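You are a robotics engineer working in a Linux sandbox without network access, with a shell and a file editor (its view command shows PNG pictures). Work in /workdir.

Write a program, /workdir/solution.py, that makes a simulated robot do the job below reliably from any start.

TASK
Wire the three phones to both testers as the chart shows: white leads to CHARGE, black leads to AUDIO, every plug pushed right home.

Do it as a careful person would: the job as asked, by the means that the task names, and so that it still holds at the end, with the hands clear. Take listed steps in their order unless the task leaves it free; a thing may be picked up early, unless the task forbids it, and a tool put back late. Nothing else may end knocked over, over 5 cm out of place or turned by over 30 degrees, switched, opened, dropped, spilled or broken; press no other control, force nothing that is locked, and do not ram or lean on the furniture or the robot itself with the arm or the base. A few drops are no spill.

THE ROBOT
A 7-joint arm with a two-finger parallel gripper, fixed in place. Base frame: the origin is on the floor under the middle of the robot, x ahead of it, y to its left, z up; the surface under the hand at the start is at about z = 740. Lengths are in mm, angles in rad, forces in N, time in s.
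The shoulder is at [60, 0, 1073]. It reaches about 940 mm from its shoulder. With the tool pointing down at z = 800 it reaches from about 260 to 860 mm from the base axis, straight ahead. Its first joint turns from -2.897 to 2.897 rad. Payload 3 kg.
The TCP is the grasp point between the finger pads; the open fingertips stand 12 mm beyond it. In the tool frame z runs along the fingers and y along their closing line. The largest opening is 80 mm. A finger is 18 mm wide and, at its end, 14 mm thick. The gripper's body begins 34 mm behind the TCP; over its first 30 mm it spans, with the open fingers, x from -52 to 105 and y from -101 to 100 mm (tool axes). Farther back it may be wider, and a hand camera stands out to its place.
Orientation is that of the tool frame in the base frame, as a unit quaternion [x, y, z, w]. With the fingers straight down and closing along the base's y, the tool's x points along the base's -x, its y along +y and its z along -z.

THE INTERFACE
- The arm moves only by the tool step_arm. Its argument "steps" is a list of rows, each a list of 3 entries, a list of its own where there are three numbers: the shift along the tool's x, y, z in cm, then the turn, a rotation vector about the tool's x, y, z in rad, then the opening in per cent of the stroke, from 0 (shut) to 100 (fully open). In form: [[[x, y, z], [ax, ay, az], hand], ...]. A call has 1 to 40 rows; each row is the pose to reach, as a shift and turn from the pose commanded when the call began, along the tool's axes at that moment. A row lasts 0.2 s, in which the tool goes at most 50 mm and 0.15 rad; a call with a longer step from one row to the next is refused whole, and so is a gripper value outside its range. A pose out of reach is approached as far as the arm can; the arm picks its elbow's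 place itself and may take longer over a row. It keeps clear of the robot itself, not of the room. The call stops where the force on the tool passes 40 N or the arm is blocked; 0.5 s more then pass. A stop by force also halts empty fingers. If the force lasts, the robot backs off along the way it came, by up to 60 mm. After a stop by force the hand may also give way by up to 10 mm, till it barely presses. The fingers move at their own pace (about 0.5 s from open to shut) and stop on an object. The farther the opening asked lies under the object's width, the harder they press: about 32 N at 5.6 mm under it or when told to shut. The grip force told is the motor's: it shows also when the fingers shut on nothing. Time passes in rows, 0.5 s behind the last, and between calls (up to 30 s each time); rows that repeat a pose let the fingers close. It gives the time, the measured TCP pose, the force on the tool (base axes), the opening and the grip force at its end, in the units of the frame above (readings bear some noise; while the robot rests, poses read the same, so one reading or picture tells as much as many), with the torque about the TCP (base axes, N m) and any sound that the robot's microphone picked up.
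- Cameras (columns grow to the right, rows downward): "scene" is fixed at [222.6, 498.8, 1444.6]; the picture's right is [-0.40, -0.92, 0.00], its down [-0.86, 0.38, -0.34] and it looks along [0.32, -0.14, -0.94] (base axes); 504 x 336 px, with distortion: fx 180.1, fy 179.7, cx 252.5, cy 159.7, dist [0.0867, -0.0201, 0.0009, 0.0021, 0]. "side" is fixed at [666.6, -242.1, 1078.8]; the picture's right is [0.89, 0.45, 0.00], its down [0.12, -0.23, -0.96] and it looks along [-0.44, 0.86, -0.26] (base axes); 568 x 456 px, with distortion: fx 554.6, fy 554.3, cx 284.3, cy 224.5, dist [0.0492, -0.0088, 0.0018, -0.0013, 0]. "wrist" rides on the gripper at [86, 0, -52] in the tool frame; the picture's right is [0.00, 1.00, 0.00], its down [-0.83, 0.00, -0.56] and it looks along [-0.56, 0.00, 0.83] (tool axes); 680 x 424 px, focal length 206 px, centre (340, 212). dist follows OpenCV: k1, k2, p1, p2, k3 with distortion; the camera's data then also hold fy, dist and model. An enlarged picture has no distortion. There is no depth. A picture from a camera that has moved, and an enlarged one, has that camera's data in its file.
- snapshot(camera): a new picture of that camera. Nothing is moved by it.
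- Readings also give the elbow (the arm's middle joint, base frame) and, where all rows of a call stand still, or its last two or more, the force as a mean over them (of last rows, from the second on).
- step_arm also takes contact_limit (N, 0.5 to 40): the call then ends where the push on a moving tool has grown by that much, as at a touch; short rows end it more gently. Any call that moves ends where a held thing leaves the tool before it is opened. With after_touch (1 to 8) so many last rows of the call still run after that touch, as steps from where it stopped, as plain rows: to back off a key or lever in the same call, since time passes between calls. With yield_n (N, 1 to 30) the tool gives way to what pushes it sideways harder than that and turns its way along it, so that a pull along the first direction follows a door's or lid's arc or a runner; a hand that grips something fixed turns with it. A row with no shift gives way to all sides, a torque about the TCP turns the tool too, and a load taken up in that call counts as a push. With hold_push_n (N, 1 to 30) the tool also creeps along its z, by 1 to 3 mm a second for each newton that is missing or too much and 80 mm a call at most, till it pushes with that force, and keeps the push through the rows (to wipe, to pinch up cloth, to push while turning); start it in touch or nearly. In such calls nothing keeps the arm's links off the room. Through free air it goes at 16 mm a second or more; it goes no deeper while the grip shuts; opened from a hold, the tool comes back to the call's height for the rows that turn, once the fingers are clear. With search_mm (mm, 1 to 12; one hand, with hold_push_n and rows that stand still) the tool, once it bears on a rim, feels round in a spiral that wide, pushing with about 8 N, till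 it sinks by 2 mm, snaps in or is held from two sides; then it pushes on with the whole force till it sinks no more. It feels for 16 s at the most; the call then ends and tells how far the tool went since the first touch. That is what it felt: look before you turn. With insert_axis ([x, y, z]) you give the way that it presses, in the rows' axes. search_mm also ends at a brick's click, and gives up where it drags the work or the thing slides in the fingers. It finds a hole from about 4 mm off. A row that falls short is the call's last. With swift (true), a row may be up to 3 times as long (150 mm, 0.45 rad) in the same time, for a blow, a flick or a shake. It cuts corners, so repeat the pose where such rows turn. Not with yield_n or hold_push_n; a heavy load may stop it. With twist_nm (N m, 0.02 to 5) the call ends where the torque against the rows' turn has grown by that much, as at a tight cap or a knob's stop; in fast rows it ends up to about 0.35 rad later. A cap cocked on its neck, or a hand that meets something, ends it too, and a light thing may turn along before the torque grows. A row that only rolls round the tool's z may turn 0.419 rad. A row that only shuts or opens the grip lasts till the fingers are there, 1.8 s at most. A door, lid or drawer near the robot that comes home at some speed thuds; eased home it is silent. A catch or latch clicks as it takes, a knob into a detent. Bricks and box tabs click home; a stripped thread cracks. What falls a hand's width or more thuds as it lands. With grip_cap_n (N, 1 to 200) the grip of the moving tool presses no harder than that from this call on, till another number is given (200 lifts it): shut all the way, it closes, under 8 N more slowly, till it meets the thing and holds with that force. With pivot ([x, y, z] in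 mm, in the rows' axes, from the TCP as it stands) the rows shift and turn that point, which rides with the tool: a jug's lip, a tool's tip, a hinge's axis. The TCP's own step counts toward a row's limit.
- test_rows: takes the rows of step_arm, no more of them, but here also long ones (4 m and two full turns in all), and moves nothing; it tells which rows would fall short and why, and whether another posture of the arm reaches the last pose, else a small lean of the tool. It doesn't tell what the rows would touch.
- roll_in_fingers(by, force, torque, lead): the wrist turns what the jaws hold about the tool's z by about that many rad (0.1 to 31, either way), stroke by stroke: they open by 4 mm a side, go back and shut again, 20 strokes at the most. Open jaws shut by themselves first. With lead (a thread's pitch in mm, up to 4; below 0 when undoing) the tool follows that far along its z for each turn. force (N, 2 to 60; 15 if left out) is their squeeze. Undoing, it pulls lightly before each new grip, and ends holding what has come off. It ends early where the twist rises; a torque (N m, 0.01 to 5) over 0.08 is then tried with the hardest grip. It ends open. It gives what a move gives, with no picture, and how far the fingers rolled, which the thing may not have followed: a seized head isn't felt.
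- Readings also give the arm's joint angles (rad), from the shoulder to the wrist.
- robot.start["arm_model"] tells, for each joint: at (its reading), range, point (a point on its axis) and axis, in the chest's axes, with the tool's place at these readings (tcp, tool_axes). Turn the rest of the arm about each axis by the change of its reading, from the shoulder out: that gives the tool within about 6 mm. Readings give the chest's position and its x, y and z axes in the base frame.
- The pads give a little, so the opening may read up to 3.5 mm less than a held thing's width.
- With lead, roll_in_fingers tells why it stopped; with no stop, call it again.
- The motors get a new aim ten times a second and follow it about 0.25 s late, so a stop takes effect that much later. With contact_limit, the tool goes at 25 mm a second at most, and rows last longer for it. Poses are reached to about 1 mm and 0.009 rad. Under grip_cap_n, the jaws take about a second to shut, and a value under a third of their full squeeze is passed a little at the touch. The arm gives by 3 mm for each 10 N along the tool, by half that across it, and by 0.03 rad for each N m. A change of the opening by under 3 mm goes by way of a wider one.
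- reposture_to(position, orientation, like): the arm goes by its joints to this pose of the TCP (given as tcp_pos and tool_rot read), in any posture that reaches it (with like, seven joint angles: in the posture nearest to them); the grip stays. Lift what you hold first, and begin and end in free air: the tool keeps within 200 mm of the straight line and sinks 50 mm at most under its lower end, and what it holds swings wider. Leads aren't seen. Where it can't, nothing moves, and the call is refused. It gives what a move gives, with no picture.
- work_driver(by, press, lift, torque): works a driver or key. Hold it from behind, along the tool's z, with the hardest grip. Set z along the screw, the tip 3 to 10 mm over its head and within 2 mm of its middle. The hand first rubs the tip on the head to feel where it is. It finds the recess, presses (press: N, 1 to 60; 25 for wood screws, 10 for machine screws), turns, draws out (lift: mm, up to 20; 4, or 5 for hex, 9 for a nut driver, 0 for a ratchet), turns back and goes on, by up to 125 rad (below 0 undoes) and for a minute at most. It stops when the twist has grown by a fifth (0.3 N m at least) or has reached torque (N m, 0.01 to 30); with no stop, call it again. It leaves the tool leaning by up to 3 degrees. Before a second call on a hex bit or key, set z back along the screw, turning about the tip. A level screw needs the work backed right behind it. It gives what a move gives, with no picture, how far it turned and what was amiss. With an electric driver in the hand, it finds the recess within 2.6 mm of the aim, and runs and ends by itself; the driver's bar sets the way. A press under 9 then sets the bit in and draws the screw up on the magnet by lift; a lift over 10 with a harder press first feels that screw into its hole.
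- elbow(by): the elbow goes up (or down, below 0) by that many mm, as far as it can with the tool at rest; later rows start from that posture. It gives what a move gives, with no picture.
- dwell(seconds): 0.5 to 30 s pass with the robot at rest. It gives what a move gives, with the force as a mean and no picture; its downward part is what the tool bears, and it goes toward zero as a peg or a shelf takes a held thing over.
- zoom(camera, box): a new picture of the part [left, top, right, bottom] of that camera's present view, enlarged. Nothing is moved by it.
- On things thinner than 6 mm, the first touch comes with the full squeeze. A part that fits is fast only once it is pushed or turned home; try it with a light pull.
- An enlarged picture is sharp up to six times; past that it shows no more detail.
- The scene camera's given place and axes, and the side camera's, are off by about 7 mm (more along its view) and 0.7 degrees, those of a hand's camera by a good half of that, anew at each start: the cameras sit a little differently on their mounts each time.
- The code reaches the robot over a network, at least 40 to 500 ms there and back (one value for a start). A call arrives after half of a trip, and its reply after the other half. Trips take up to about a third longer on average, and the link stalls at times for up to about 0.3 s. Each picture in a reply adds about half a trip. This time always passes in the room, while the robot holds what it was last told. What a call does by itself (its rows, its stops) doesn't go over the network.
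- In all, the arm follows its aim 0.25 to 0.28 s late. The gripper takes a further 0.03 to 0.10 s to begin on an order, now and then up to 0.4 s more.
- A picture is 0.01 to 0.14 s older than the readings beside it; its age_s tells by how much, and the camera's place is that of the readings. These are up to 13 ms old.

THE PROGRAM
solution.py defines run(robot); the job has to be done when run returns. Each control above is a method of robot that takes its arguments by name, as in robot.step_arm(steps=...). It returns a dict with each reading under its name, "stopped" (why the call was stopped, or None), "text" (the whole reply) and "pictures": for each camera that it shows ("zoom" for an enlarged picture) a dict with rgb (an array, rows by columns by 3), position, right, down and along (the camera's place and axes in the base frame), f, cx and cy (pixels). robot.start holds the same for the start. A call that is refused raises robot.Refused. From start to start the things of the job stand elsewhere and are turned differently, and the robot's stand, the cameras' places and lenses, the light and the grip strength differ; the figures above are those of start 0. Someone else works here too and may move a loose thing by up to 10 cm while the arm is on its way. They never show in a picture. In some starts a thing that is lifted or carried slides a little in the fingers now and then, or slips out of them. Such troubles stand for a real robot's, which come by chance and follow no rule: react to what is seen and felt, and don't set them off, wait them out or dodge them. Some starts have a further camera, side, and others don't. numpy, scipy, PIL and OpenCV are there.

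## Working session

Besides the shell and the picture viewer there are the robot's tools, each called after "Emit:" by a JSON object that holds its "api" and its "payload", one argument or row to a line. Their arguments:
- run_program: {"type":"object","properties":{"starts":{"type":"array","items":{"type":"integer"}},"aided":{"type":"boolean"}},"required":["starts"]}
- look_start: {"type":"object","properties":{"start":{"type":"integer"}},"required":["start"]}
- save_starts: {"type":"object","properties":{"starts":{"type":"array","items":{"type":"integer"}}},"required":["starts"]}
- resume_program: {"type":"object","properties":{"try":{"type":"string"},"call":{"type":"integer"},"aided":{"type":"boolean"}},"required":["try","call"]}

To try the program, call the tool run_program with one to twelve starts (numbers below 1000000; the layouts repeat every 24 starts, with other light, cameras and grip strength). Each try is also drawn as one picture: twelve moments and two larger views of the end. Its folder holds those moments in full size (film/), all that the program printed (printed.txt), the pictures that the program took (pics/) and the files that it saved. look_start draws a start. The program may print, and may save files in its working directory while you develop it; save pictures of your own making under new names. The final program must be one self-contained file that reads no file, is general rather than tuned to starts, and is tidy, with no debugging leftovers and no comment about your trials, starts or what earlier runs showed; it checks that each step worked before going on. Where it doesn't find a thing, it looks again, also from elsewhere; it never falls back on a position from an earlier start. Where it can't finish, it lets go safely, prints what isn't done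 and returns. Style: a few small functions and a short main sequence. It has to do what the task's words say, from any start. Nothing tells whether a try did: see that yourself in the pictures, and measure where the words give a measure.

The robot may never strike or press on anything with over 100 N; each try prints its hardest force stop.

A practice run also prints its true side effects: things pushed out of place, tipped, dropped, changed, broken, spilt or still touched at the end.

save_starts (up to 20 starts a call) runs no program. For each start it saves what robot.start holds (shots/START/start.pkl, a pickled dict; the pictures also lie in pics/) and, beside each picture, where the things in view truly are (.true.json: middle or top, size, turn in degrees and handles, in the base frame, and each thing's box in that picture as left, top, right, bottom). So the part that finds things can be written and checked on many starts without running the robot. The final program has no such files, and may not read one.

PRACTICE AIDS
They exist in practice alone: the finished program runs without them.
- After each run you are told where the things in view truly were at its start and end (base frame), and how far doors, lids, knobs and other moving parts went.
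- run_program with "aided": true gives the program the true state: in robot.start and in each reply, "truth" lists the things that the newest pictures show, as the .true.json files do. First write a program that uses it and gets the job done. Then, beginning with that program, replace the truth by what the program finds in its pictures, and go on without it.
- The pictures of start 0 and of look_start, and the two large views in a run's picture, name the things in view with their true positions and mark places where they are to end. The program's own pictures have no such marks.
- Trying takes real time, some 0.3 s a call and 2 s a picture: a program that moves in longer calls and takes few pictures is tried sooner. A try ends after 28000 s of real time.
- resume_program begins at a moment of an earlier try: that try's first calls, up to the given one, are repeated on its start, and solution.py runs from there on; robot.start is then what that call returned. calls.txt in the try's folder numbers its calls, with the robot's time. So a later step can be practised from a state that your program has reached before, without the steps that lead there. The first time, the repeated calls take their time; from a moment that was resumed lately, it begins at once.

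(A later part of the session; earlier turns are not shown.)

View /workdir/tmp/scene0.png

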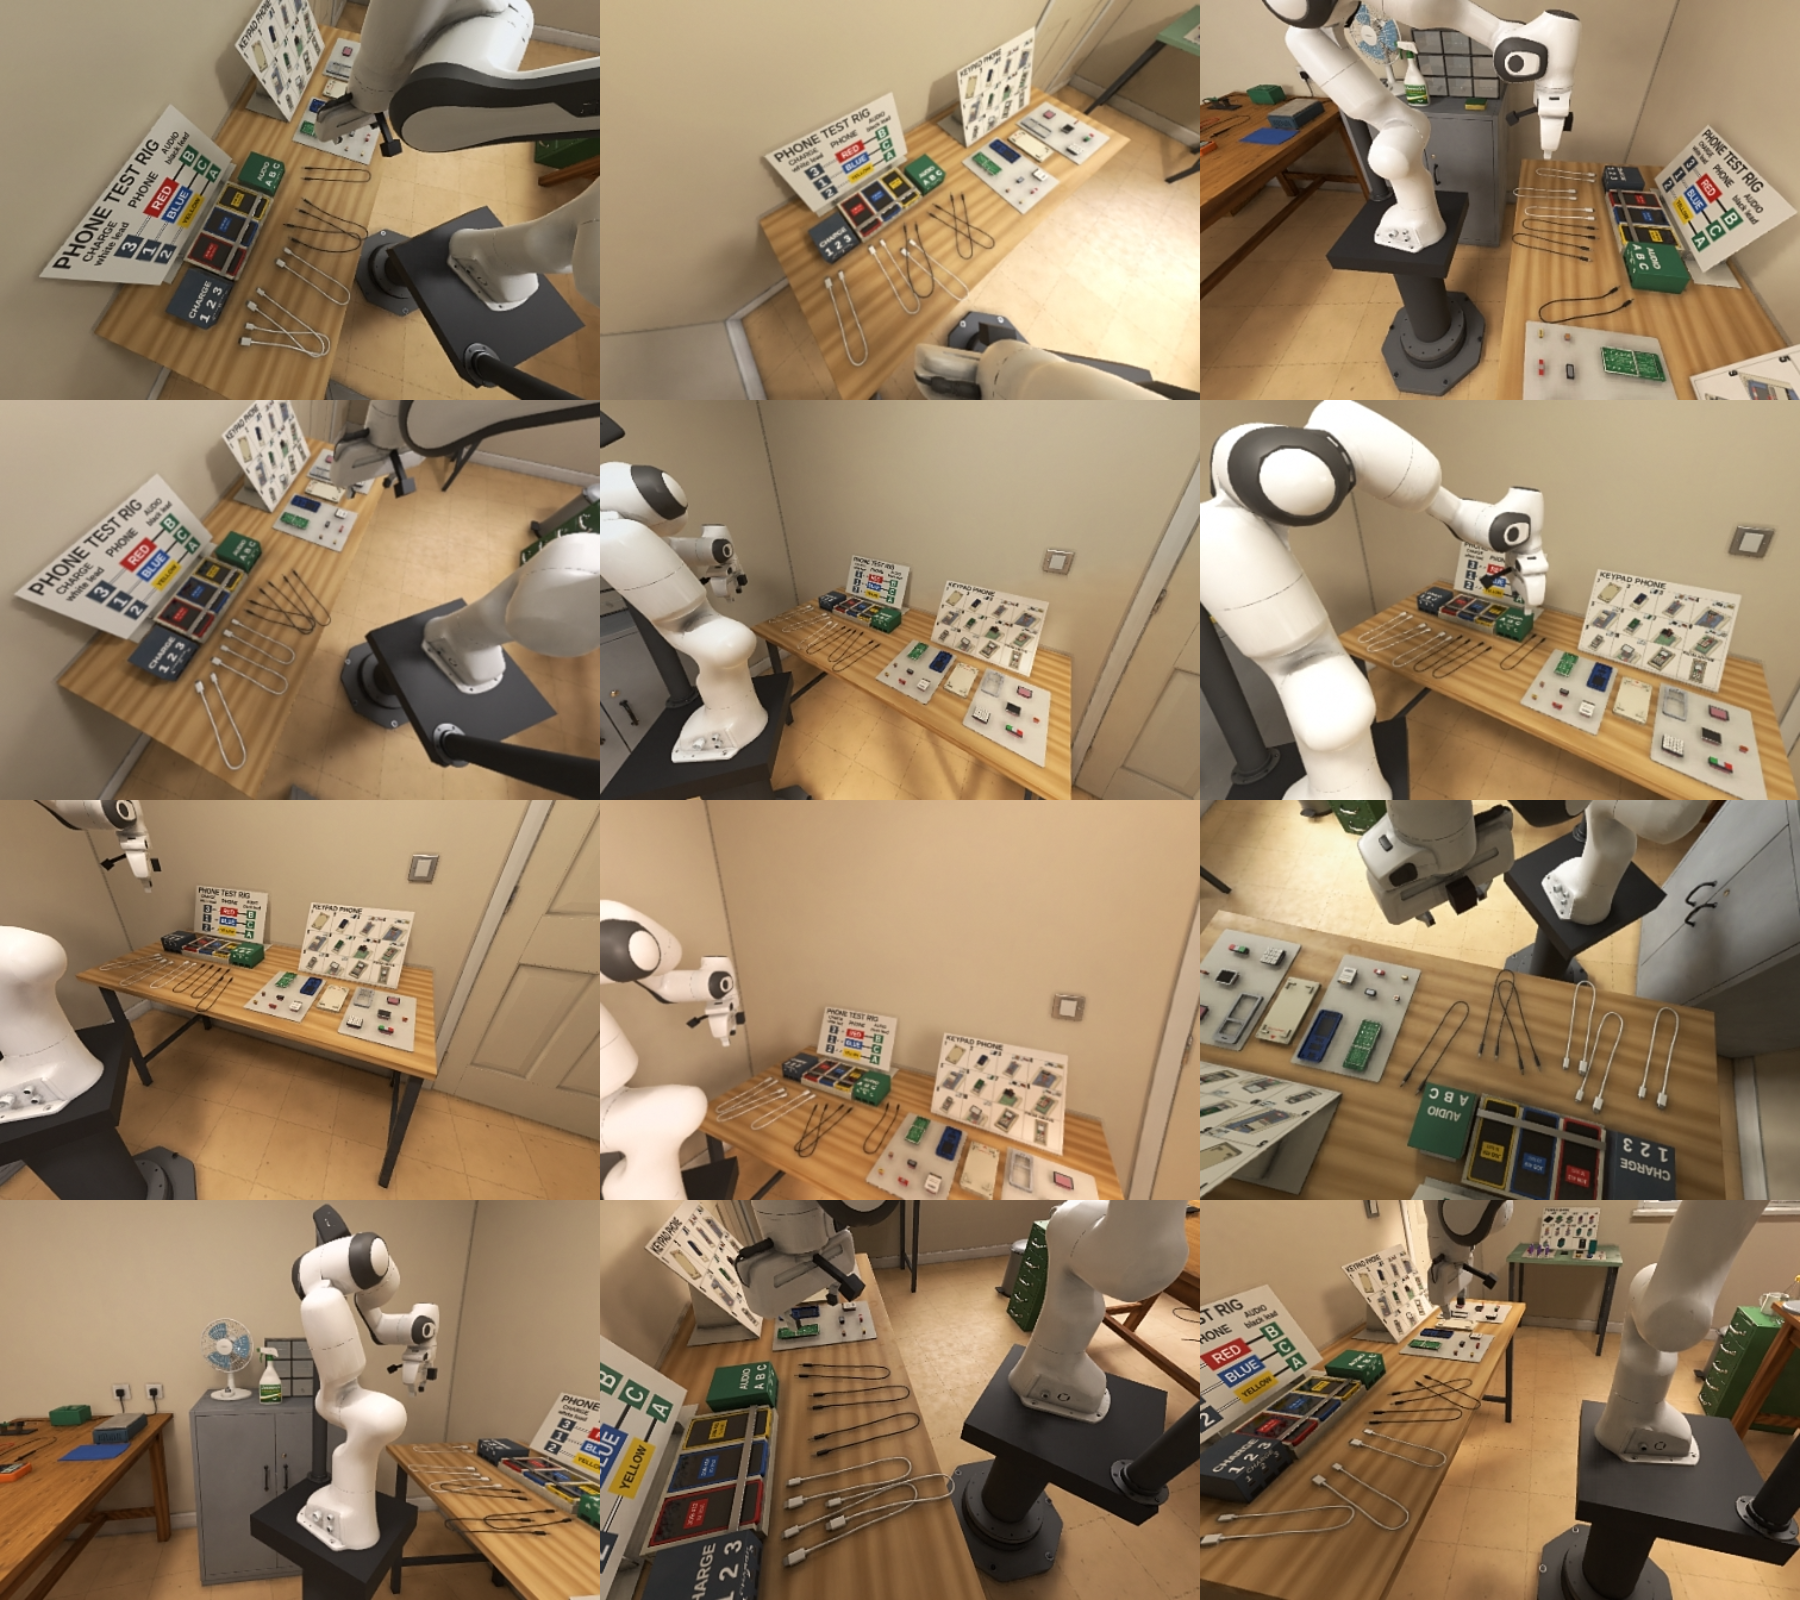

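View /workdir/tmp/wrist0.png

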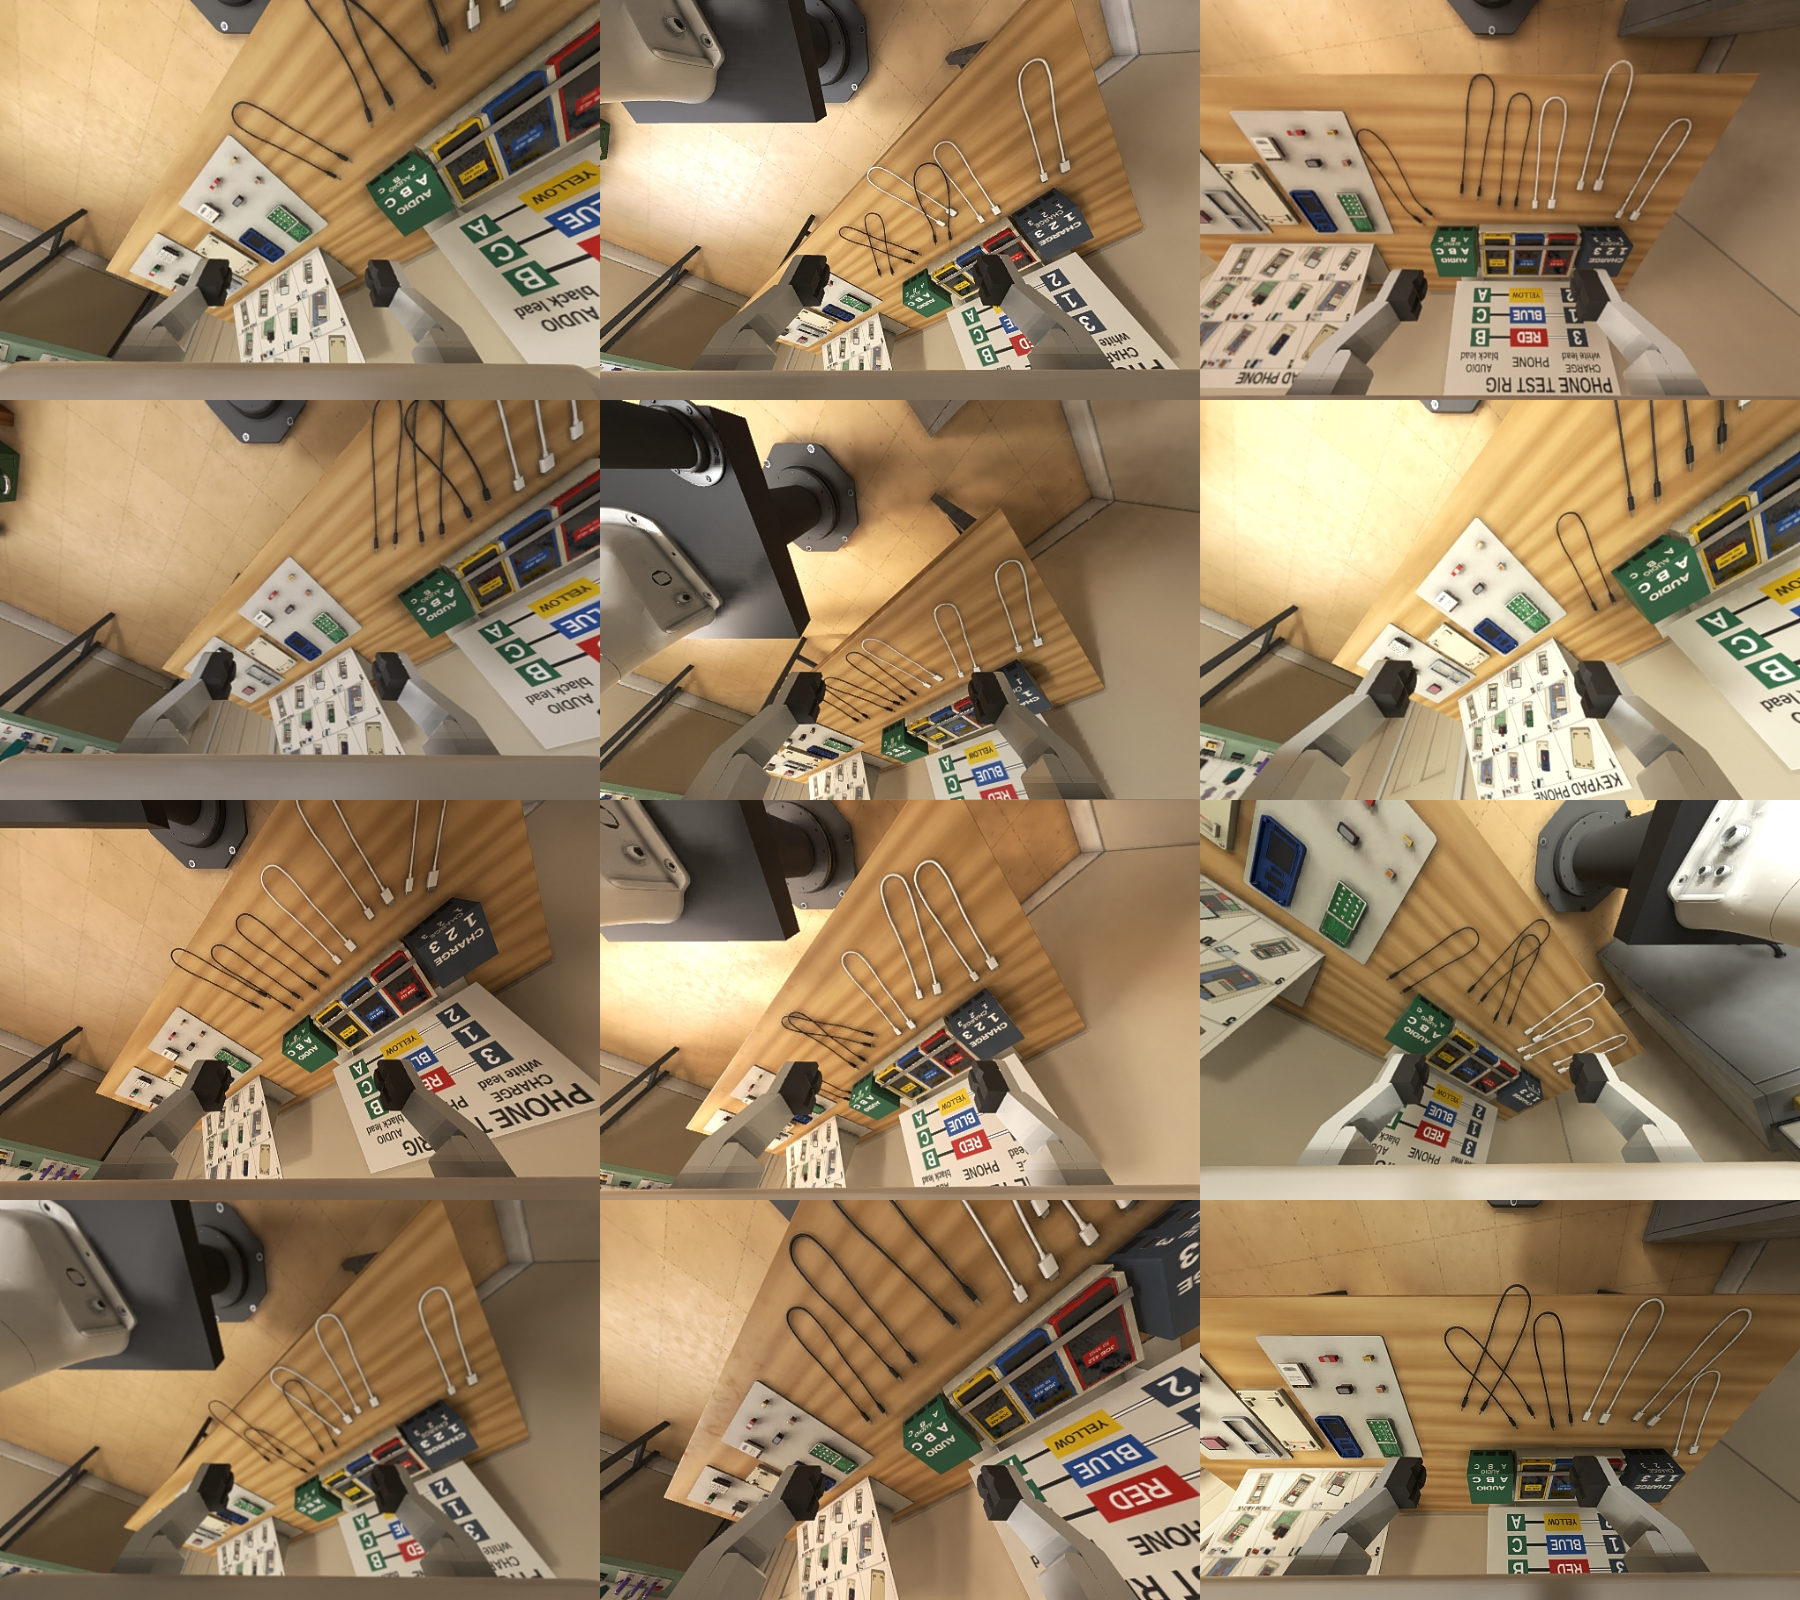

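View /workdir/tmp/wrist1.png

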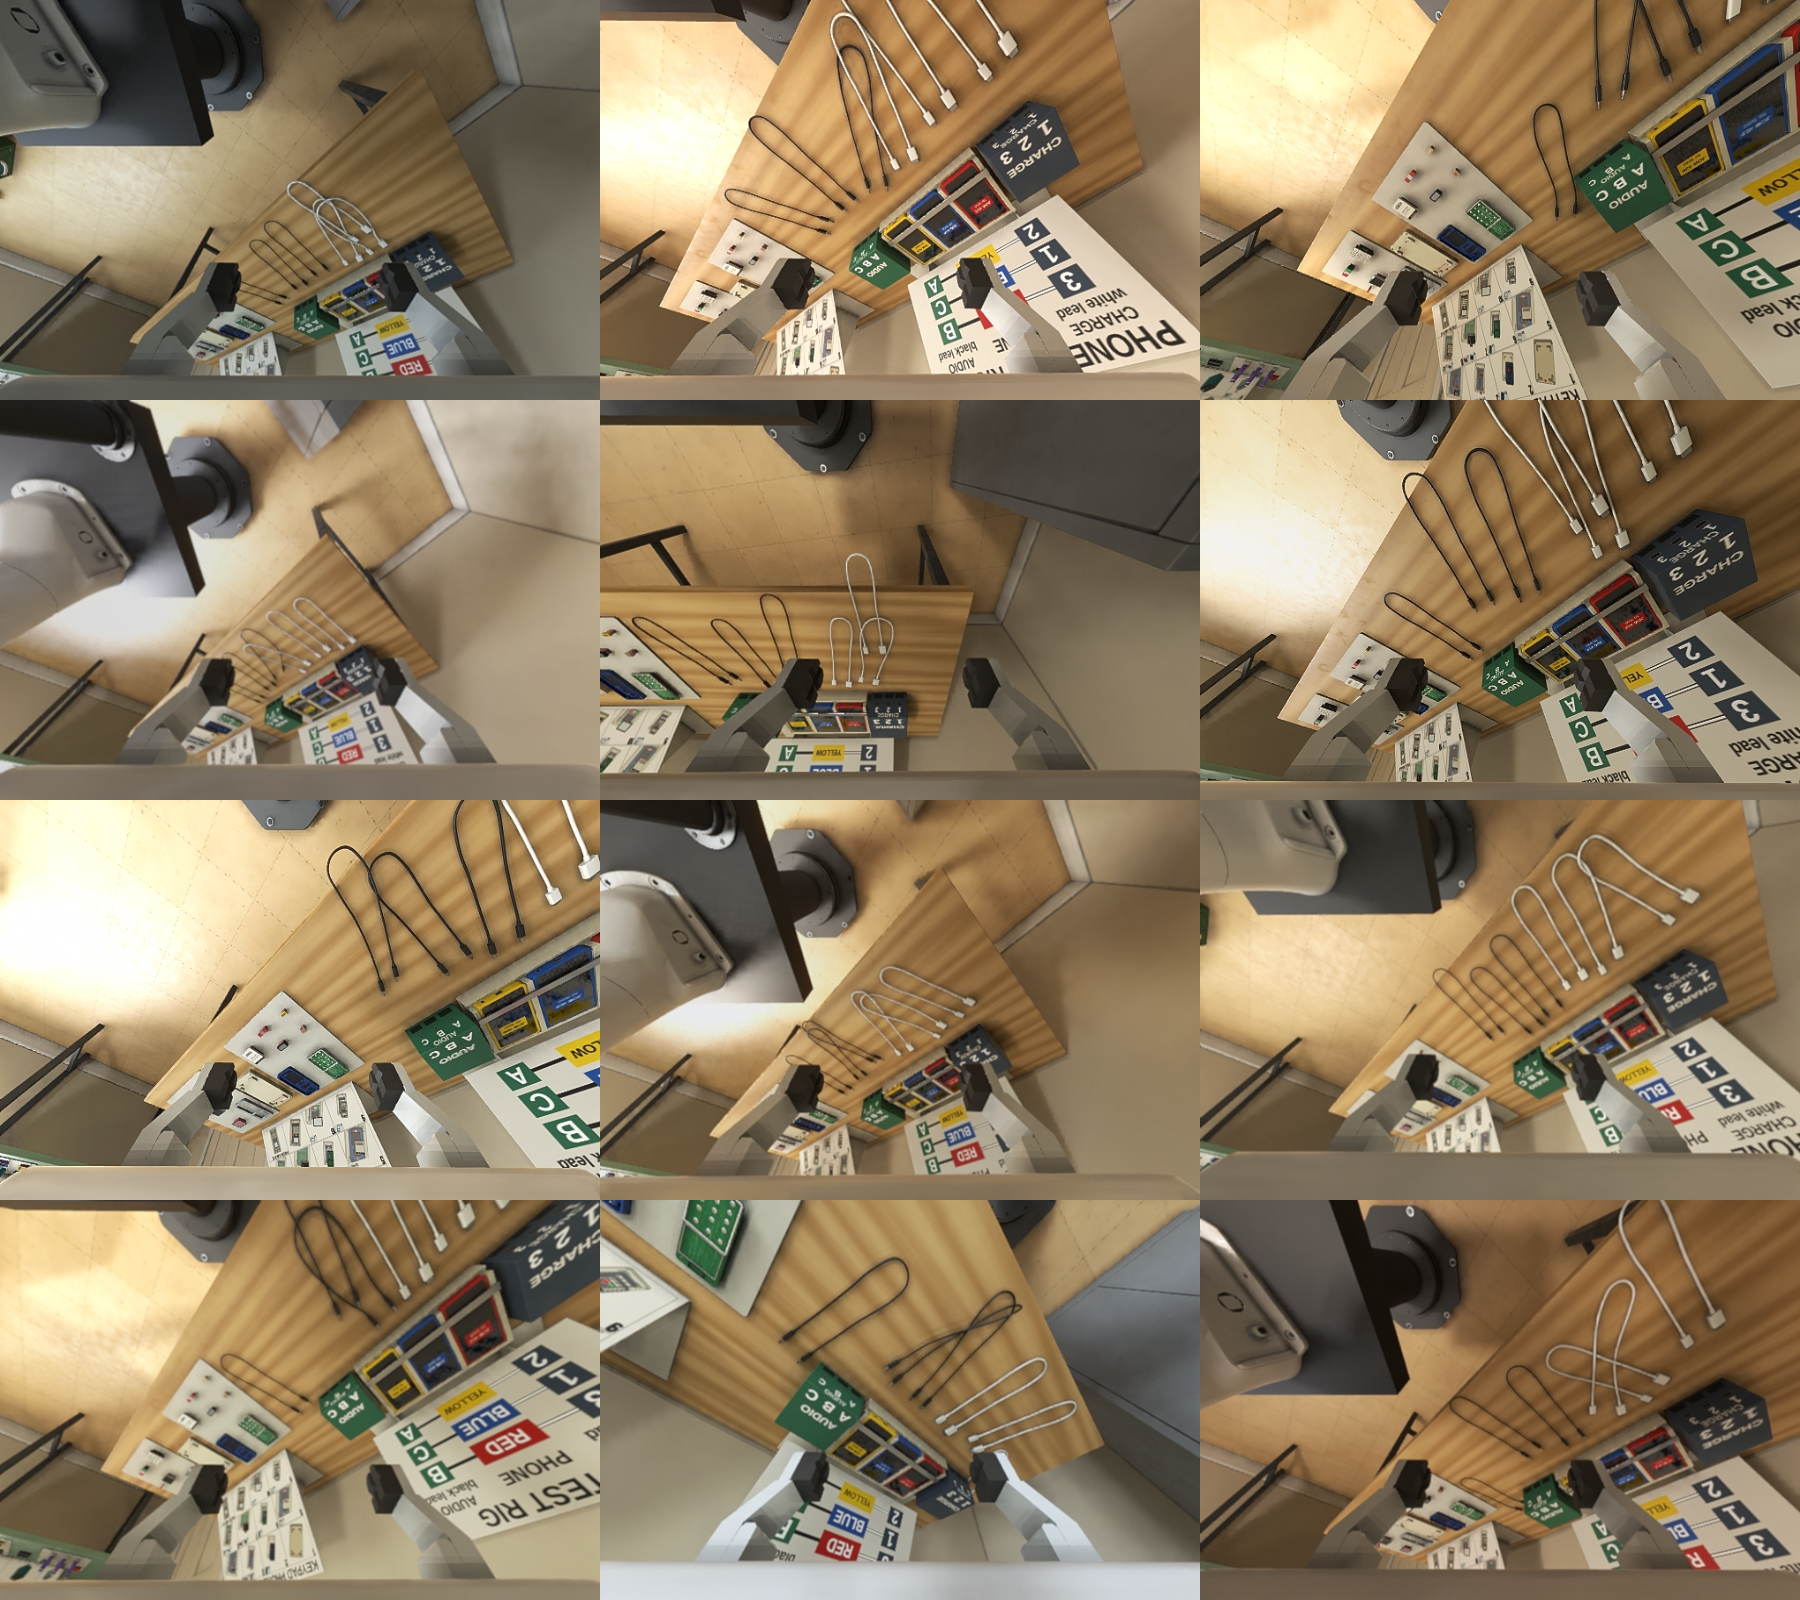

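```bash
cd /workdir; cat > tmp/m.py <<'E'
import json
for i in range(24):
    seen={}
    for c in ['scene','wrist','side']:
        for t in json.load(open(f'shots/{i}/pics/000_{c}.true.json'))['things']:
            seen[(t['name'],tuple(t['centre']))]=t
    print(i, set(k[0] for k in seen)-{'white usb lead','black audio lead','wide white plug','slim white plug','black plug'},[(t['name'][0],*map(int,t['centre']),int(t['yaw'])) for t in seen.values() if 'plug' in t['name']])
E
python3 tmp/m.py
```

```text
0 set() [('w', 120, 713, 744, -30), ('s', 148, 693, 743, -37), ('w', 192, 672, 744, -56), ('s', 215, 637, 743, -58), ('w', 264, 555, 744, -56), ('s', 287, 520, 743, -56), ('b', 311, 488, 744, -48), ('b', 360, 483, 744, -34), ('b', 389, 428, 744, -48), ('b', 414, 398, 744, -60)]
1 set() [('w', 247, 736, 744, -56), ('s', 271, 701, 743, -56), ('w', 363, 508, 744, -33), ('s', 399, 485, 743, -33), ('w', 358, 619, 744, -49), ('s', 386, 587, 743, -49), ('b', 447, 517, 744, -76), ('b', 457, 476, 744, -76), ('b', 509, 424, 744, -28), ('b', 546, 405, 744, -29)]
2 set() [('w', 649, 388, 744, -97), ('s', 644, 346, 743, -97), ('w', 562, 265, 744, -89), ('s', 562, 223, 743, -89), ('w', 612, 162, 744, -89), ('s', 613, 120, 743, -89), ('b', 611, 72, 744, -95), ('b', 607, 30, 744, -95), ('b', 583, -20, 744, -101), ('b', 574, -61, 744, -101)]
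3 set() [('w', 190, 752, 744, -78), ('s', 199, 711, 743, -78), ('w', 242, 696, 744, -46), ('s', 271, 666, 743, -46), ('w', 314, 647, 744, -47), ('s', 343, 616, 743, -47), ('b', 364, 566, 744, -47), ('b', 394, 545, 744, -43), ('b', 425, 504, 744, -64), ('b', 441, 466, 744, -63)]
4 set() [('w', 167, 764, 744, -59), ('s', 189, 728, 743, -59), ('w', 263, 646, 744, -64), ('s', 282, 608, 743, -64), ('w', 295, 549, 744, -39), ('s', 327, 522, 743, -39), ('b', 366, 488, 744, -48), ('b', 394, 456, 744, -48), ('b', 419, 439, 744, -34), ('b', 454, 416, 744, -34)]
5 set() [('w', 166, 787, 744, -50), ('s', 193, 755, 743, -50), ('w', 238, 671, 744, -66), ('s', 255, 633, 743, -66), ('w', 306, 588, 744, -58), ('s', 329, 553, 743, -58), ('b', 372, 549, 744, -56), ('b', 396, 515, 744, -56), ('b', 441, 485, 744, -61), ('b', 461, 448, 744, -61)]
6 set() [('w', 236, 722, 744, -79), ('s', 244, 681, 743, -79), ('w', 263, 643, 744, -46), ('s', 293, 613, 743, -46), ('w', 356, 584, 744, -41), ('s', 388, 557, 743, -41), ('b', 425, 531, 744, -37), ('b', 458, 506, 744, -37), ('b', 485, 463, 744, -37), ('b', 518, 438, 744, -37)]
7 set() [('w', 207, 632, 744, -48), ('s', 235, 601, 743, -48), ('w', 264, 523, 744, -71), ('s', 278, 483, 743, -71), ('w', 364, 467, 744, -58), ('s', 387, 432, 743, -58), ('b', 398, 360, 744, -22), ('b', 436, 349, 744, -21), ('b', 493, 327, 744, -46), ('b', 520, 296, 744, -49)]
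8 set() [('w', 577, -195, 744, -145), ('s', 543, -220, 743, -145), ('w', 431, -299, 744, -138), ('s', 403, -327, 743, -136), ('w', 511, -322, 744, -146), ('s', 477, -345, 743, -148), ('b', 367, -386, 744, -106), ('b', 353, -424, 744, -113), ('b', 294, -457, 744, -128), ('b', 269, -487, 744, -134)]
9 set() [('w', 177, 785, 744, -51), ('s', 204, 752, 743, -51), ('w', 235, 580, 744, -58), ('s', 258, 545, 743, -58), ('w', 286, 525, 744, -51), ('s', 325, 502, 744, -42), ('b', 375, 502, 744, -62), ('b', 394, 465, 744, -63), ('b', 455, 441, 744, -43), ('b', 490, 418, 744, -35)]
10 set() [('w', 257, 540, 744, -35), ('s', 285, 515, 743, -40), ('w', 278, 614, 744, -33), ('s', 313, 591, 743, -33), ('w', 346, 553, 744, -41), ('s', 377, 525, 743, -43), ('b', 380, 452, 744, -38), ('b', 413, 426, 744, -38), ('b', 476, 366, 744, -49), ('b', 503, 334, 744, -49)]
11 set() [('w', 784, 435, 744, -72), ('s', 797, 395, 743, -72), ('w', 693, 288, 744, -109), ('s', 679, 248, 743, -109), ('w', 684, 173, 744, -99), ('s', 678, 131, 743, -99), ('b', 689, 97, 744, -73), ('b', 701, 57, 744, -73), ('b', 668, 4, 744, -60), ('b', 697, -35, 744, -58)]
12 set() [('w', 360, 574, 744, -39), ('s', 393, 550, 744, -36), ('w', 409, 629, 744, -43), ('s', 440, 601, 743, -43), ('w', 464, 575, 744, -61), ('s', 483, 538, 743, -58), ('b', 507, 482, 744, -51), ('b', 533, 450, 744, -51), ('b', 580, 423, 744, -56), ('b', 604, 389, 744, -56)]
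13 set() [('w', 192, 642, 744, -39), ('s', 225, 616, 743, -39), ('w', 263, 563, 744, -48), ('s', 292, 532, 743, -47), ('w', 356, 505, 744, -66), ('s', 376, 469, 743, -62), ('b', 418, 448, 744, -80), ('b', 423, 407, 744, -79), ('b', 454, 369, 744, -49), ('b', 482, 337, 744, -49)]
14 set() [('w', 99, 635, 744, -28), ('s', 132, 611, 743, -31), ('w', 178, 591, 744, -54), ('s', 201, 556, 743, -58), ('w', 287, 543, 744, -60), ('s', 308, 507, 743, -60), ('b', 341, 476, 744, -42), ('b', 374, 450, 744, -45), ('b', 392, 394, 744, -77), ('b', 407, 357, 744, -70)]
15 set() [('w', 312, 664, 744, -44), ('s', 342, 634, 743, -44), ('w', 348, 587, 744, -42), ('s', 380, 559, 743, -42), ('w', 418, 524, 744, -34), ('s', 460, 509, 743, -27), ('b', 451, 437, 744, -87), ('b', 496, 403, 744, -68), ('b', 540, 398, 744, -51), ('b', 567, 366, 744, -51)]
16 set() [('w', 554, 299, 744, -86), ('s', 557, 257, 743, -86), ('w', 680, 273, 744, -105), ('s', 669, 233, 743, -105), ('w', 688, 196, 744, -100), ('s', 682, 154, 743, -100), ('b', 636, 74, 744, -97), ('b', 631, 32, 744, -97), ('b', 687, 3, 744, -79), ('b', 695, -39, 744, -79)]
17 set() [('w', 223, 670, 744, -44), ('s', 253, 641, 743, -44), ('w', 295, 584, 744, -46), ('s', 324, 554, 743, -46), ('w', 344, 638, 744, -54), ('s', 364, 600, 743, -53), ('b', 431, 503, 744, -66), ('b', 448, 465, 744, -66), ('b', 456, 409, 744, -65), ('b', 473, 371, 744, -65)]
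18 set() [('w', 249, 724, 744, -59), ('s', 271, 688, 743, -59), ('w', 328, 570, 744, -51), ('s', 355, 538, 743, -51), ('w', 357, 482, 744, -37), ('s', 391, 457, 743, -37), ('b', 442, 440, 744, -48), ('b', 470, 409, 744, -48), ('b', 473, 365, 744, -38), ('b', 506, 338, 744, -39)]
19 set() [('w', 159, 626, 744, -25), ('s', 197, 609, 743, -25), ('w', 230, 567, 744, -33), ('s', 267, 556, 743, -30), ('w', 312, 484, 744, -56), ('s', 334, 449, 743, -58), ('b', 356, 387, 744, -33), ('b', 368, 363, 744, -36), ('b', 432, 337, 744, -55), ('b', 453, 307, 744, -64)]
20 set() [('w', 135, 695, 744, -19), ('s', 173, 676, 743, -24), ('w', 235, 599, 744, -55), ('s', 273, 577, 743, -50), ('w', 284, 536, 744, -51), ('s', 311, 504, 743, -51), ('b', 364, 498, 744, -49), ('b', 391, 466, 744, -49), ('b', 423, 456, 744, -46), ('b', 452, 426, 744, -46)]
21 set() [('w', 120, 748, 744, -32), ('s', 156, 726, 743, -32), ('w', 176, 678, 744, -42), ('s', 207, 650, 743, -42), ('w', 248, 640, 744, -45), ('s', 278, 611, 743, -45), ('b', 298, 587, 744, -37), ('b', 331, 562, 744, -37), ('b', 288, 517, 744, -57), ('b', 311, 481, 744, -57)]
22 set() [('w', 645, -195, 744, -151), ('s', 609, -216, 743, -151), ('w', 584, -276, 744, -139), ('s', 552, -304, 743, -139), ('b', 509, -343, 744, -127), ('b', 487, -366, 744, -130), ('b', 455, -407, 744, -136), ('b', 426, -414, 744, -137), ('b', 412, -577, 744, -150), ('b', 376, -597, 744, -150)]
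23 set() [('w', 24, 764, 744, -40), ('s', 57, 737, 743, -40), ('w', 125, 729, 744, -18), ('s', 166, 717, 743, -17), ('w', 192, 677, 744, -60), ('s', 193, 619, 743, -74), ('b', 260, 612, 744, -47), ('b', 288, 582, 744, -47), ('b', 298, 516, 744, -38), ('b', 331, 490, 744, -38)]
```

```bash
cd /workdir; cat > dev.py <<'E'
import numpy as np, pickle, cv2, os
from scipy.spatial.transform import Rotation as Rot
from PIL import Image
def tool_rot(heading, pitch=0.0):
    """heading: way the hand camera faces; pitch>0 leans the fingers forward"""
    return (Rot.from_euler('z', heading) * Rot.from_euler('y', np.pi - pitch)).as_matrix()
class Arm:
    def __init__(s, robot):
        s.robot=robot; s.r=robot.start; s.hand=s.r['finger_gap']/0.8; s.n=0
    @property
    def p(s): return np.array(s.r['tcp_pos'],float)
    @property
    def R(s): return Rot.from_quat(s.r['tool_rot']).as_matrix()
    def move(s,p,R=None,hand=None,step=40,turn=0.12,rest=0,**kw):
        if hand is not None: s.hand=hand
        R=s.R if R is None else R
        d=s.R.T@(np.array(p,float)-s.p); w=Rot.from_matrix(s.R.T@R).as_rotvec()
        n=int(max(1,np.ceil(np.linalg.norm(d)/step),np.ceil(np.linalg.norm(w)/turn)))
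        rows=[[(d*k/n/10).tolist(),(w*k/n).tolist(),float(s.hand)] for k in range(1,n+1)]
        rows+=[rows[-1]]*rest
        s.r=s.robot.step_arm(steps=rows,**kw)
        return s.r
    def keep(s,name,pic):
        pic=dict(pic); pic['tcp']=s.p; pic['R']=s.R; pic['gap']=s.r['finger_gap']
        pickle.dump(pic,open(name+'.pkl','wb')); Image.fromarray(pic['rgb']).save(name+'.png')
        return pic
    def snap(s,name,cam='wrist'):
        r=s.robot.snapshot(camera=cam); return s.keep(name,r['pictures'][cam])
    def zoom(s,name,box,cam='wrist'):
        r=s.robot.zoom(camera=cam,box=[int(b) for b in box]); return s.keep(name,r['pictures']['zoom'])
def project(pic,P):
    d=np.asarray(P,float)-pic['position']; z=d@pic['along']
    return np.stack([pic['cx']+pic['f']*(d@pic['right'])/z, pic['cy']+pic['f']*(d@pic['down'])/z],-1)
def ray(pic,uv):
    uv=np.asarray(uv,float)
    return pic['along']+(uv[...,:1]-pic['cx'])/pic['f']*pic['right']+(uv[...,1:]-pic['cy'])/pic['f']*pic['down']
def on_z(pic,uv,z):
    r=ray(pic,uv); return pic['position']+r*((z-pic['position'][2])/r[...,2:])
E
python3 - <<'E'
import sys; sys.path.insert(0,'/workdir')
from dev import *
s=pickle.load(open('/workdir/shots/2/start.pkl','rb'))
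p=s['pictures']['wrist']
Image.fromarray(cv2.resize(p['rgb'],None,fx=2,fy=2,interpolation=cv2.INTER_CUBIC)).save('/workdir/tmp/a.png')
for uv in [(268,240),(315,240),(430,240),(480,240)]: print(on_z(p,uv,740))
print(tool_rot(0,0.3))
E
```

```text
[ 694.19079717 -147.84283118  740.        ]
[694.1674276  -30.99496817 740.        ]
[694.11024673 254.9093775  740.        ]
[694.08538548 379.21561475 740.        ]
[[-0.95533649  0.          0.29552021]
 [ 0.          1.          0.        ]
 [-0.29552021  0.         -0.95533649]]
```

View /workdir/tmp/a.png

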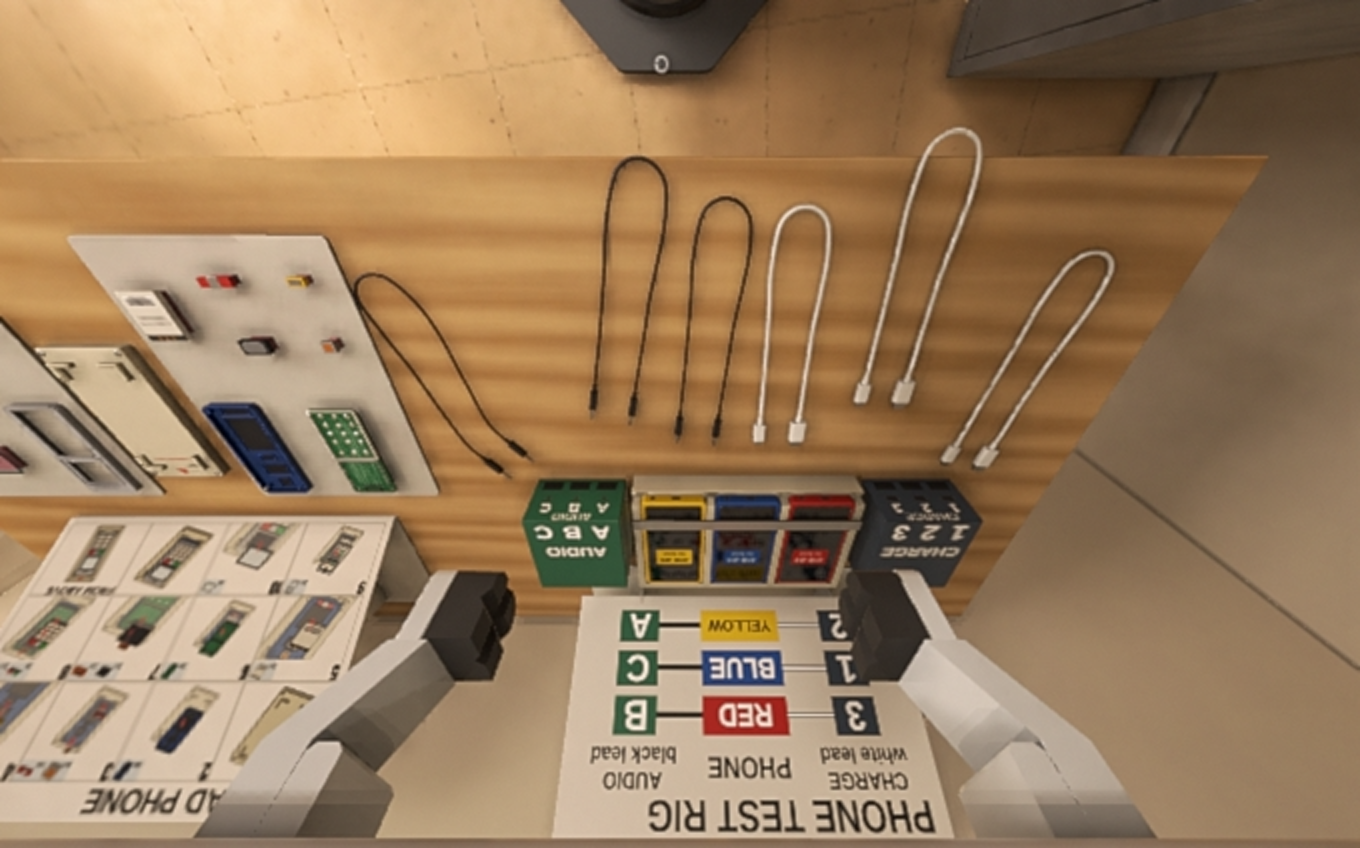

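```bash
cd /workdir; cat > solution.py <<'E'
import sys; sys.path.insert(0,'/workdir')
from dev import *
import time
def run(robot):
    a=Arm(robot)
    R=tool_rot(0,0)
    for i,y in enumerate([-90,10,110,210,320]):
        t=time.time()
        a.move([650,y,830],R,100)
        print(a.r['text'])
        a.move([650,y,800],R,100,rest=2)
        print({k:v for k,v in a.r.items() if k not in('pictures','text')}, list(a.r.get('pictures',{})), time.time()-t)
        t=time.time()
        p=a.snap(f'v{i}')
        print('snap',time.time()-t); t=time.time()
        c=project(p,[694,y,765])
        z=a.zoom(f'z{i}',[c[0]-110,c[1]-68,c[0]+110,c[1]+68])
        print('zoom',time.time()-t,{k:(v.shape if k=='rgb' else v) for k,v in z.items()})
        a.move([650,y,830],R,100)
    a.move([560,110,1000],R)
    a.snap('top')
    a.snap('side','side')
E
```

```text
(no output)
```

Emit:
{"api": "run_program", "payload": {
  "starts": [2],
  "aided": true
}}

```text
start 2: the program ran to its end; ended at 24 s after 28 calls; force stops 0; side effects: none; picture: runs/004_start2/film.png
truly, at the start (base frame, mm): white usb lead middle [522.0, 383.0, 742.0]; wide white plug middle [649.0, 388.0, 744.0], turned -97.0 degrees; slim white plug middle [644.0, 346.0, 743.0], turned -97.0 degrees; white usb lead middle [437.0, 243.0, 742.0]; wide white plug middle [562.0, 265.0, 744.0], turned -89.0 degrees; slim white plug middle [562.0, 223.0, 743.0], turned -89.0 degrees; white usb lead middle [487.0, 138.0, 742.0]; wide white plug middle [612.0, 162.0, 744.0], turned -89.0 degrees; slim white plug middle [613.0, 120.0, 743.0], turned -89.0 degrees; black audio lead middle [481.0, 63.0, 742.0]; black plug middle [611.0, 72.0, 744.0], turned -95.0 degrees; black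 plug middle [607.0, 30.0, 744.0], turned -95.0 degrees; black audio lead middle [453.0, -16.0, 742.0]; black plug middle [583.0, -20.0, 744.0], turned -101.0 degrees; black plug middle [574.0, -61.0, 744.0], turned -101.0 degrees; black audio lead middle [536.0, -220.0, 742.0]
truly, at the end (base frame, mm): white usb lead middle [522.0, 383.0, 742.0]; wide white plug middle [649.0, 388.0, 744.0], turned -97.0 degrees; slim white plug middle [644.0, 346.0, 743.0], turned -97.0 degrees; white usb lead middle [437.0, 243.0, 742.0]; wide white plug middle [562.0, 265.0, 744.0], turned -89.0 degrees; slim white plug middle [562.0, 223.0, 743.0], turned -89.0 degrees; white usb lead middle [487.0, 138.0, 742.0]; wide white plug middle [612.0, 162.0, 744.0], turned -89.0 degrees; slim white plug middle [613.0, 120.0, 743.0], turned -89.0 degrees; black audio lead middle [481.0, 63.0, 742.0]; black plug middle [611.0, 72.0, 744.0], turned -95.0 degrees; black plug middle [607.0, 30.0, 744.0], turned -95.0 degrees; black audio lead middle [453.0, -16.0, 742.0]; black plug middle [583.0, -20.0, 744.0], turned -101.0 degrees; black plug middle [574.0, -61.0, 744.0], turned -101.0 degrees; black audio lead middle [536.0, -220.0, 742.0]
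[[547.0, 223.0, 743.0], [543.0, 265.0, 744.0], [346.0, 258.0, 742.0], [345.0, 226.0, 742.0]], 'top_z': 744.0}, {'name': 'wide white plug', 'centre': [562.0, 265.0, 744.0], 'size': [16.0, 8.0, 41.0], 'yaw': -89.0, 'tilt': 90, 'foot_top_z': [740.0, 748.0]}, {'name': 'slim white plug', 'centre': [562.0, 223.0, 743.0], 'size': [12.0, 6.0, 36.0], 'yaw': -89.0, 'tilt': 90, 'foot_top_z': [740.0, 746.0]}, {'name': 'white usb lead', 'centre': [487.0, 138.0, 742.0], 'corners': [[598.0, 120.0, 743.0], [593.0, 162.0, 744.0], [396.0, 152.0, 742.0], [396.0, 120.0, 742.0]], 'top_z': 744.0}, {'name': 'wide white plug', 'centre': [612.0, 162.0, 744.0], 'size': [16.0, 8.0, 41.0], 'yaw': -89.0, 'tilt': 90, 'foot_top_z': [740.0, 748.0]}, {'name': 'slim white plug', 'centre': [613.0, 120.0, 743.0], 'size': [12.0, 6.0, 36.0], 'yaw': -89.0, 'tilt': 90, 'foot_top_z': [740.0, 746.0]}, {'name': 'black audio lead', 'centre': [481.0, 63.0, 742.0], 'corners': [[591.0, 74.0, 744.0], [390.0, 85.0, 742.0], [387.0, 56.0, 742.0], [587.0, 32.0, 744.0]], 'top_z': 744.0}, {'name': 'black plug', 'centre': [611.0, 72.0, 744.0], 'size': [8.0, 8.0, 44.0], 'yaw': -95.0, 'tilt': 90, 'foot_top_z': [740.0, 748.0]}, {'name': 'black plug', 'centre': [607.0, 30.0, 744.0], 'size': [8.0, 8.0, 44.0], 'yaw': -95.0, 'tilt': 90, 'foot_top_z': [740.0, 748.0]}, {'name': 'black audio lead', 'centre': [453.0, -16.0, 742.0], 'corners': [[563.0, -16.0, 744.0], [364.0, 16.0, 742.0], [358.0, -12.0, 742.0], [555.0, -57.0, 744.0]], 'top_z': 744.0}, {'name': 'black plug', 'centre': [583.0, -20.0, 744.0], 'size': [8.0, 8.0, 44.0], 'yaw': -101.0, 'tilt': 90, 'foot_top_z': [740.0, 748.0]}, {'name': 'black plug', 'centre': [574.0, -61.0, 744.0], 'size': [8.0, 8.0, 44.0], 'yaw': -101.0, 'tilt': 90, 'foot_top_z': [740.0, 748.0]}, {'name': 'black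 audio lead', 'centre': [536.0, -220.0, 742.0], 'corners': [[650.0, -199.0, 744.0], [624.0, -166.0, 744.0], [445.0, -233.0, 742.0], [455.0, -264.0, 742.0]], 'top_z': 744.0}]} [] 2.651047468185425
snap 1.958362102508545
zoom 2.3584938049316406 {'position': array([564.2, 320.6, 852.2]), 'right': array([-2.e-03,  1.e+00,  9.e-04]), 'down': array([0.8239, 0.0011, 0.5667]), 'along': array([ 0.5667,  0.0018, -0.8239]), 'f': 636.4, 'cx': 346.2, 'cy': -38.4, 'age_s': 0.024, 'rgb': (424, 680, 3), 'tcp': array([650.7, 320.9, 800.2]), 'R': array([[-0.99998   , -0.00200598,  0.00599793],
       [-0.00199398,  0.999996  ,  0.00200598],
       [-0.00600193,  0.00199398, -0.99998   ]]), 'gap': 80.0}
```

```bash
cd /workdir; ls runs/004_start2 runs/004_start2/*/; cat runs/004_start2/calls.txt | cut -c1-200| head; cut -c1-700 runs/004_start2/printed.txt | head -24; cat > tmp/mont.py <<'E'
import sys,numpy as np,cv2
from PIL import Image
out,cols,sc=sys.argv[1],int(sys.argv[2]),float(sys.argv[3])
ims=[np.array(Image.open(f).convert('RGB')) for f in sys.argv[4:]]
import os
flip=os.environ.get('FLIP','1')=='1'
ims=[cv2.resize(np.ascontiguousarray(i[::-1,::-1] if flip else i),None,fx=sc,fy=sc,interpolation=cv2.INTER_CUBIC if sc>1 else cv2.INTER_AREA) for i in ims]
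for i,f in zip(ims,sys.argv[4:]): cv2.putText(i,'/'.join(f.split('/')[-2:])[-34:],(3,13),0,0.42,(255,0,255),1)
h=max(i.shape[0] for i in ims); w=max(i.shape[1] for i in ims)
rows=(len(ims)+cols-1)//cols
M=np.zeros((rows*h,cols*w,3),np.uint8)
for k,i in enumerate(ims): M[k//cols*h:k//cols*h+i.shape[0],k%cols*w:k%cols*w+i.shape[1]]=i
Image.fromarray(M).save(out)
E
python3 tmp/mont.py tmp/a.png 2 1.3 runs/004_start2/z?.png runs/004_start2/v2.png
```

```text
runs/004_start2:
calls.txt
film
film.png
pics
printed.txt
side.pkl
side.png
solution.py
top.pkl
top.png
v0.pkl
v0.png
v1.pkl
v1.png
v2.pkl
v2.png
v3.pkl
v3.png
v4.pkl
v4.png
z0.pkl
z0.png
z1.pkl
z1.png
z2.pkl
z2.png
z3.pkl
z3.png
z4.pkl
z4.png

runs/004_start2/film/:
00_0s.png
01_0s.png
02_5s.png
03_5s.png
04_11s.png
05_11s.png
06_16s.png
07_16s.png
08_22s.png
09_22s.png
10_24s.png
11_24s.png

runs/004_start2/pics/:
000_scene.json
000_scene.png
000_side.json
000_side.png
000_wrist.json
000_wrist.png
003_wrist.json
003_wrist.png
004_zoom.json
004_zoom.png
009_wrist.json
009_wrist.png
010_zoom.json
010_zoom.png
015_wrist.json
015_wrist.png
016_zoom.json
016_zoom.png
021_wrist.json
021_wrist.png
022_zoom.json
022_zoom.png
026_wrist.json
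026_wrist.png
027_zoom.json
027_zoom.png
031_wrist.json
031_wrist.png
032_side.json
032_side.png
1 2.4 s step_arm
2 3.6 s step_arm
3 3.9 s snapshot
4 4.2 s zoom
5 5.3 s step_arm
6 6.5 s step_arm
7 7.7 s step_arm
8 7.8 s snapshot
9 8.2 s zoom
10 9.3 s step_arm
clock: 2.4
tcp_pos: [648.9, -89.8, 830.3]
tool_rot: [0.0, 1.0, 0.001, -0.002]
force: [0.7, 0.5, 0.4]
moment: [0.0, 0.03, -0.03]
finger_gap: 80.0
gripper_force: 0.1
joint angles: [-0.058, 0.508, -0.094, 2.04, 0.082, 0.6, -0.208]
elbow: [288.3, -23.0, 1312.9]
joints allow a turn about the tool's z of: [2.793, -4.014]
chest position: [-0.0, -0.0, 1073.1]
chest axes: [[1.0, 0.0, 0.0], [0.0, 1.0, 0.0], [0.0, 0.0, 1.0]]
{'stopped': None, 'clock': 3.6, 'tcp_pos': [651.1, -89.6, 800.2], 'tool_rot': [0.0, 1.0, 0.0, 0.0], 'force': [-0.1, 0.7, 0.6], 'mean force': [0.51, -0.16, -0.83], 'moment': [0.0, -0.02, 0.01], 'finger_gap': 80.0, 'gripper_force': 0.1, 'joint angles': [-0.063, 0.578, -0.086, 2.023, 0.089, 0.545, -0.211], 'elbow': [298.2, -22.8, 1291.9], "joints allow a turn about the tool's z of": [2.793, -4.189], 'chest position': [-0.0, -0.0, 1073.1], 'chest axes': [[1.0, 0.0, 0.0], [0.0, 1.0, 0.0], [0.0, 0.0, 1.0]], 'truth': [{'name': 'white usb lead', 'centre': [522.0, 383.0, 742.0], 'corners': [[631.0, 390.0, 744.0], [434.0, 411.0, 742.0], [429.0, 379.0, 742.0], [628.0, 348.0, 743.0]], 'top_z': 744.0}, {
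snap 3.5154733657836914
zoom 2.4936435222625732 {'position': array([564.8, -90. , 852. ]), 'right': array([-4.e-04,  1.e+00, -1.e-04]), 'down': array([8.272e-01, 3.000e-04, 5.619e-01]), 'along': array([ 5.619e-01,  1.000e-04, -8.272e-01]), 'f': 636.4, 'cx': 343.1, 'cy': -41.5, 'age_s': 0.019, 'rgb': (424, 680, 3), 'tcp': array([651.1, -89.6, 800.2]), 'R': array([[-1.,  0.,  0.],
       [ 0.,  1.,  0.],
       [ 0.,  0., -1.]]), 'gap': 80.0}
clock: 6.5
tcp_pos: [652.1, 9.9, 830.0]
tool_rot: [0.002, 1.0, -0.002, -0.002]
force: [-0.2, 0.1, -0.3]
moment: [0.03, 0.01, -0.02]
finger_gap: 80.0
gripper_force: 0.1
```

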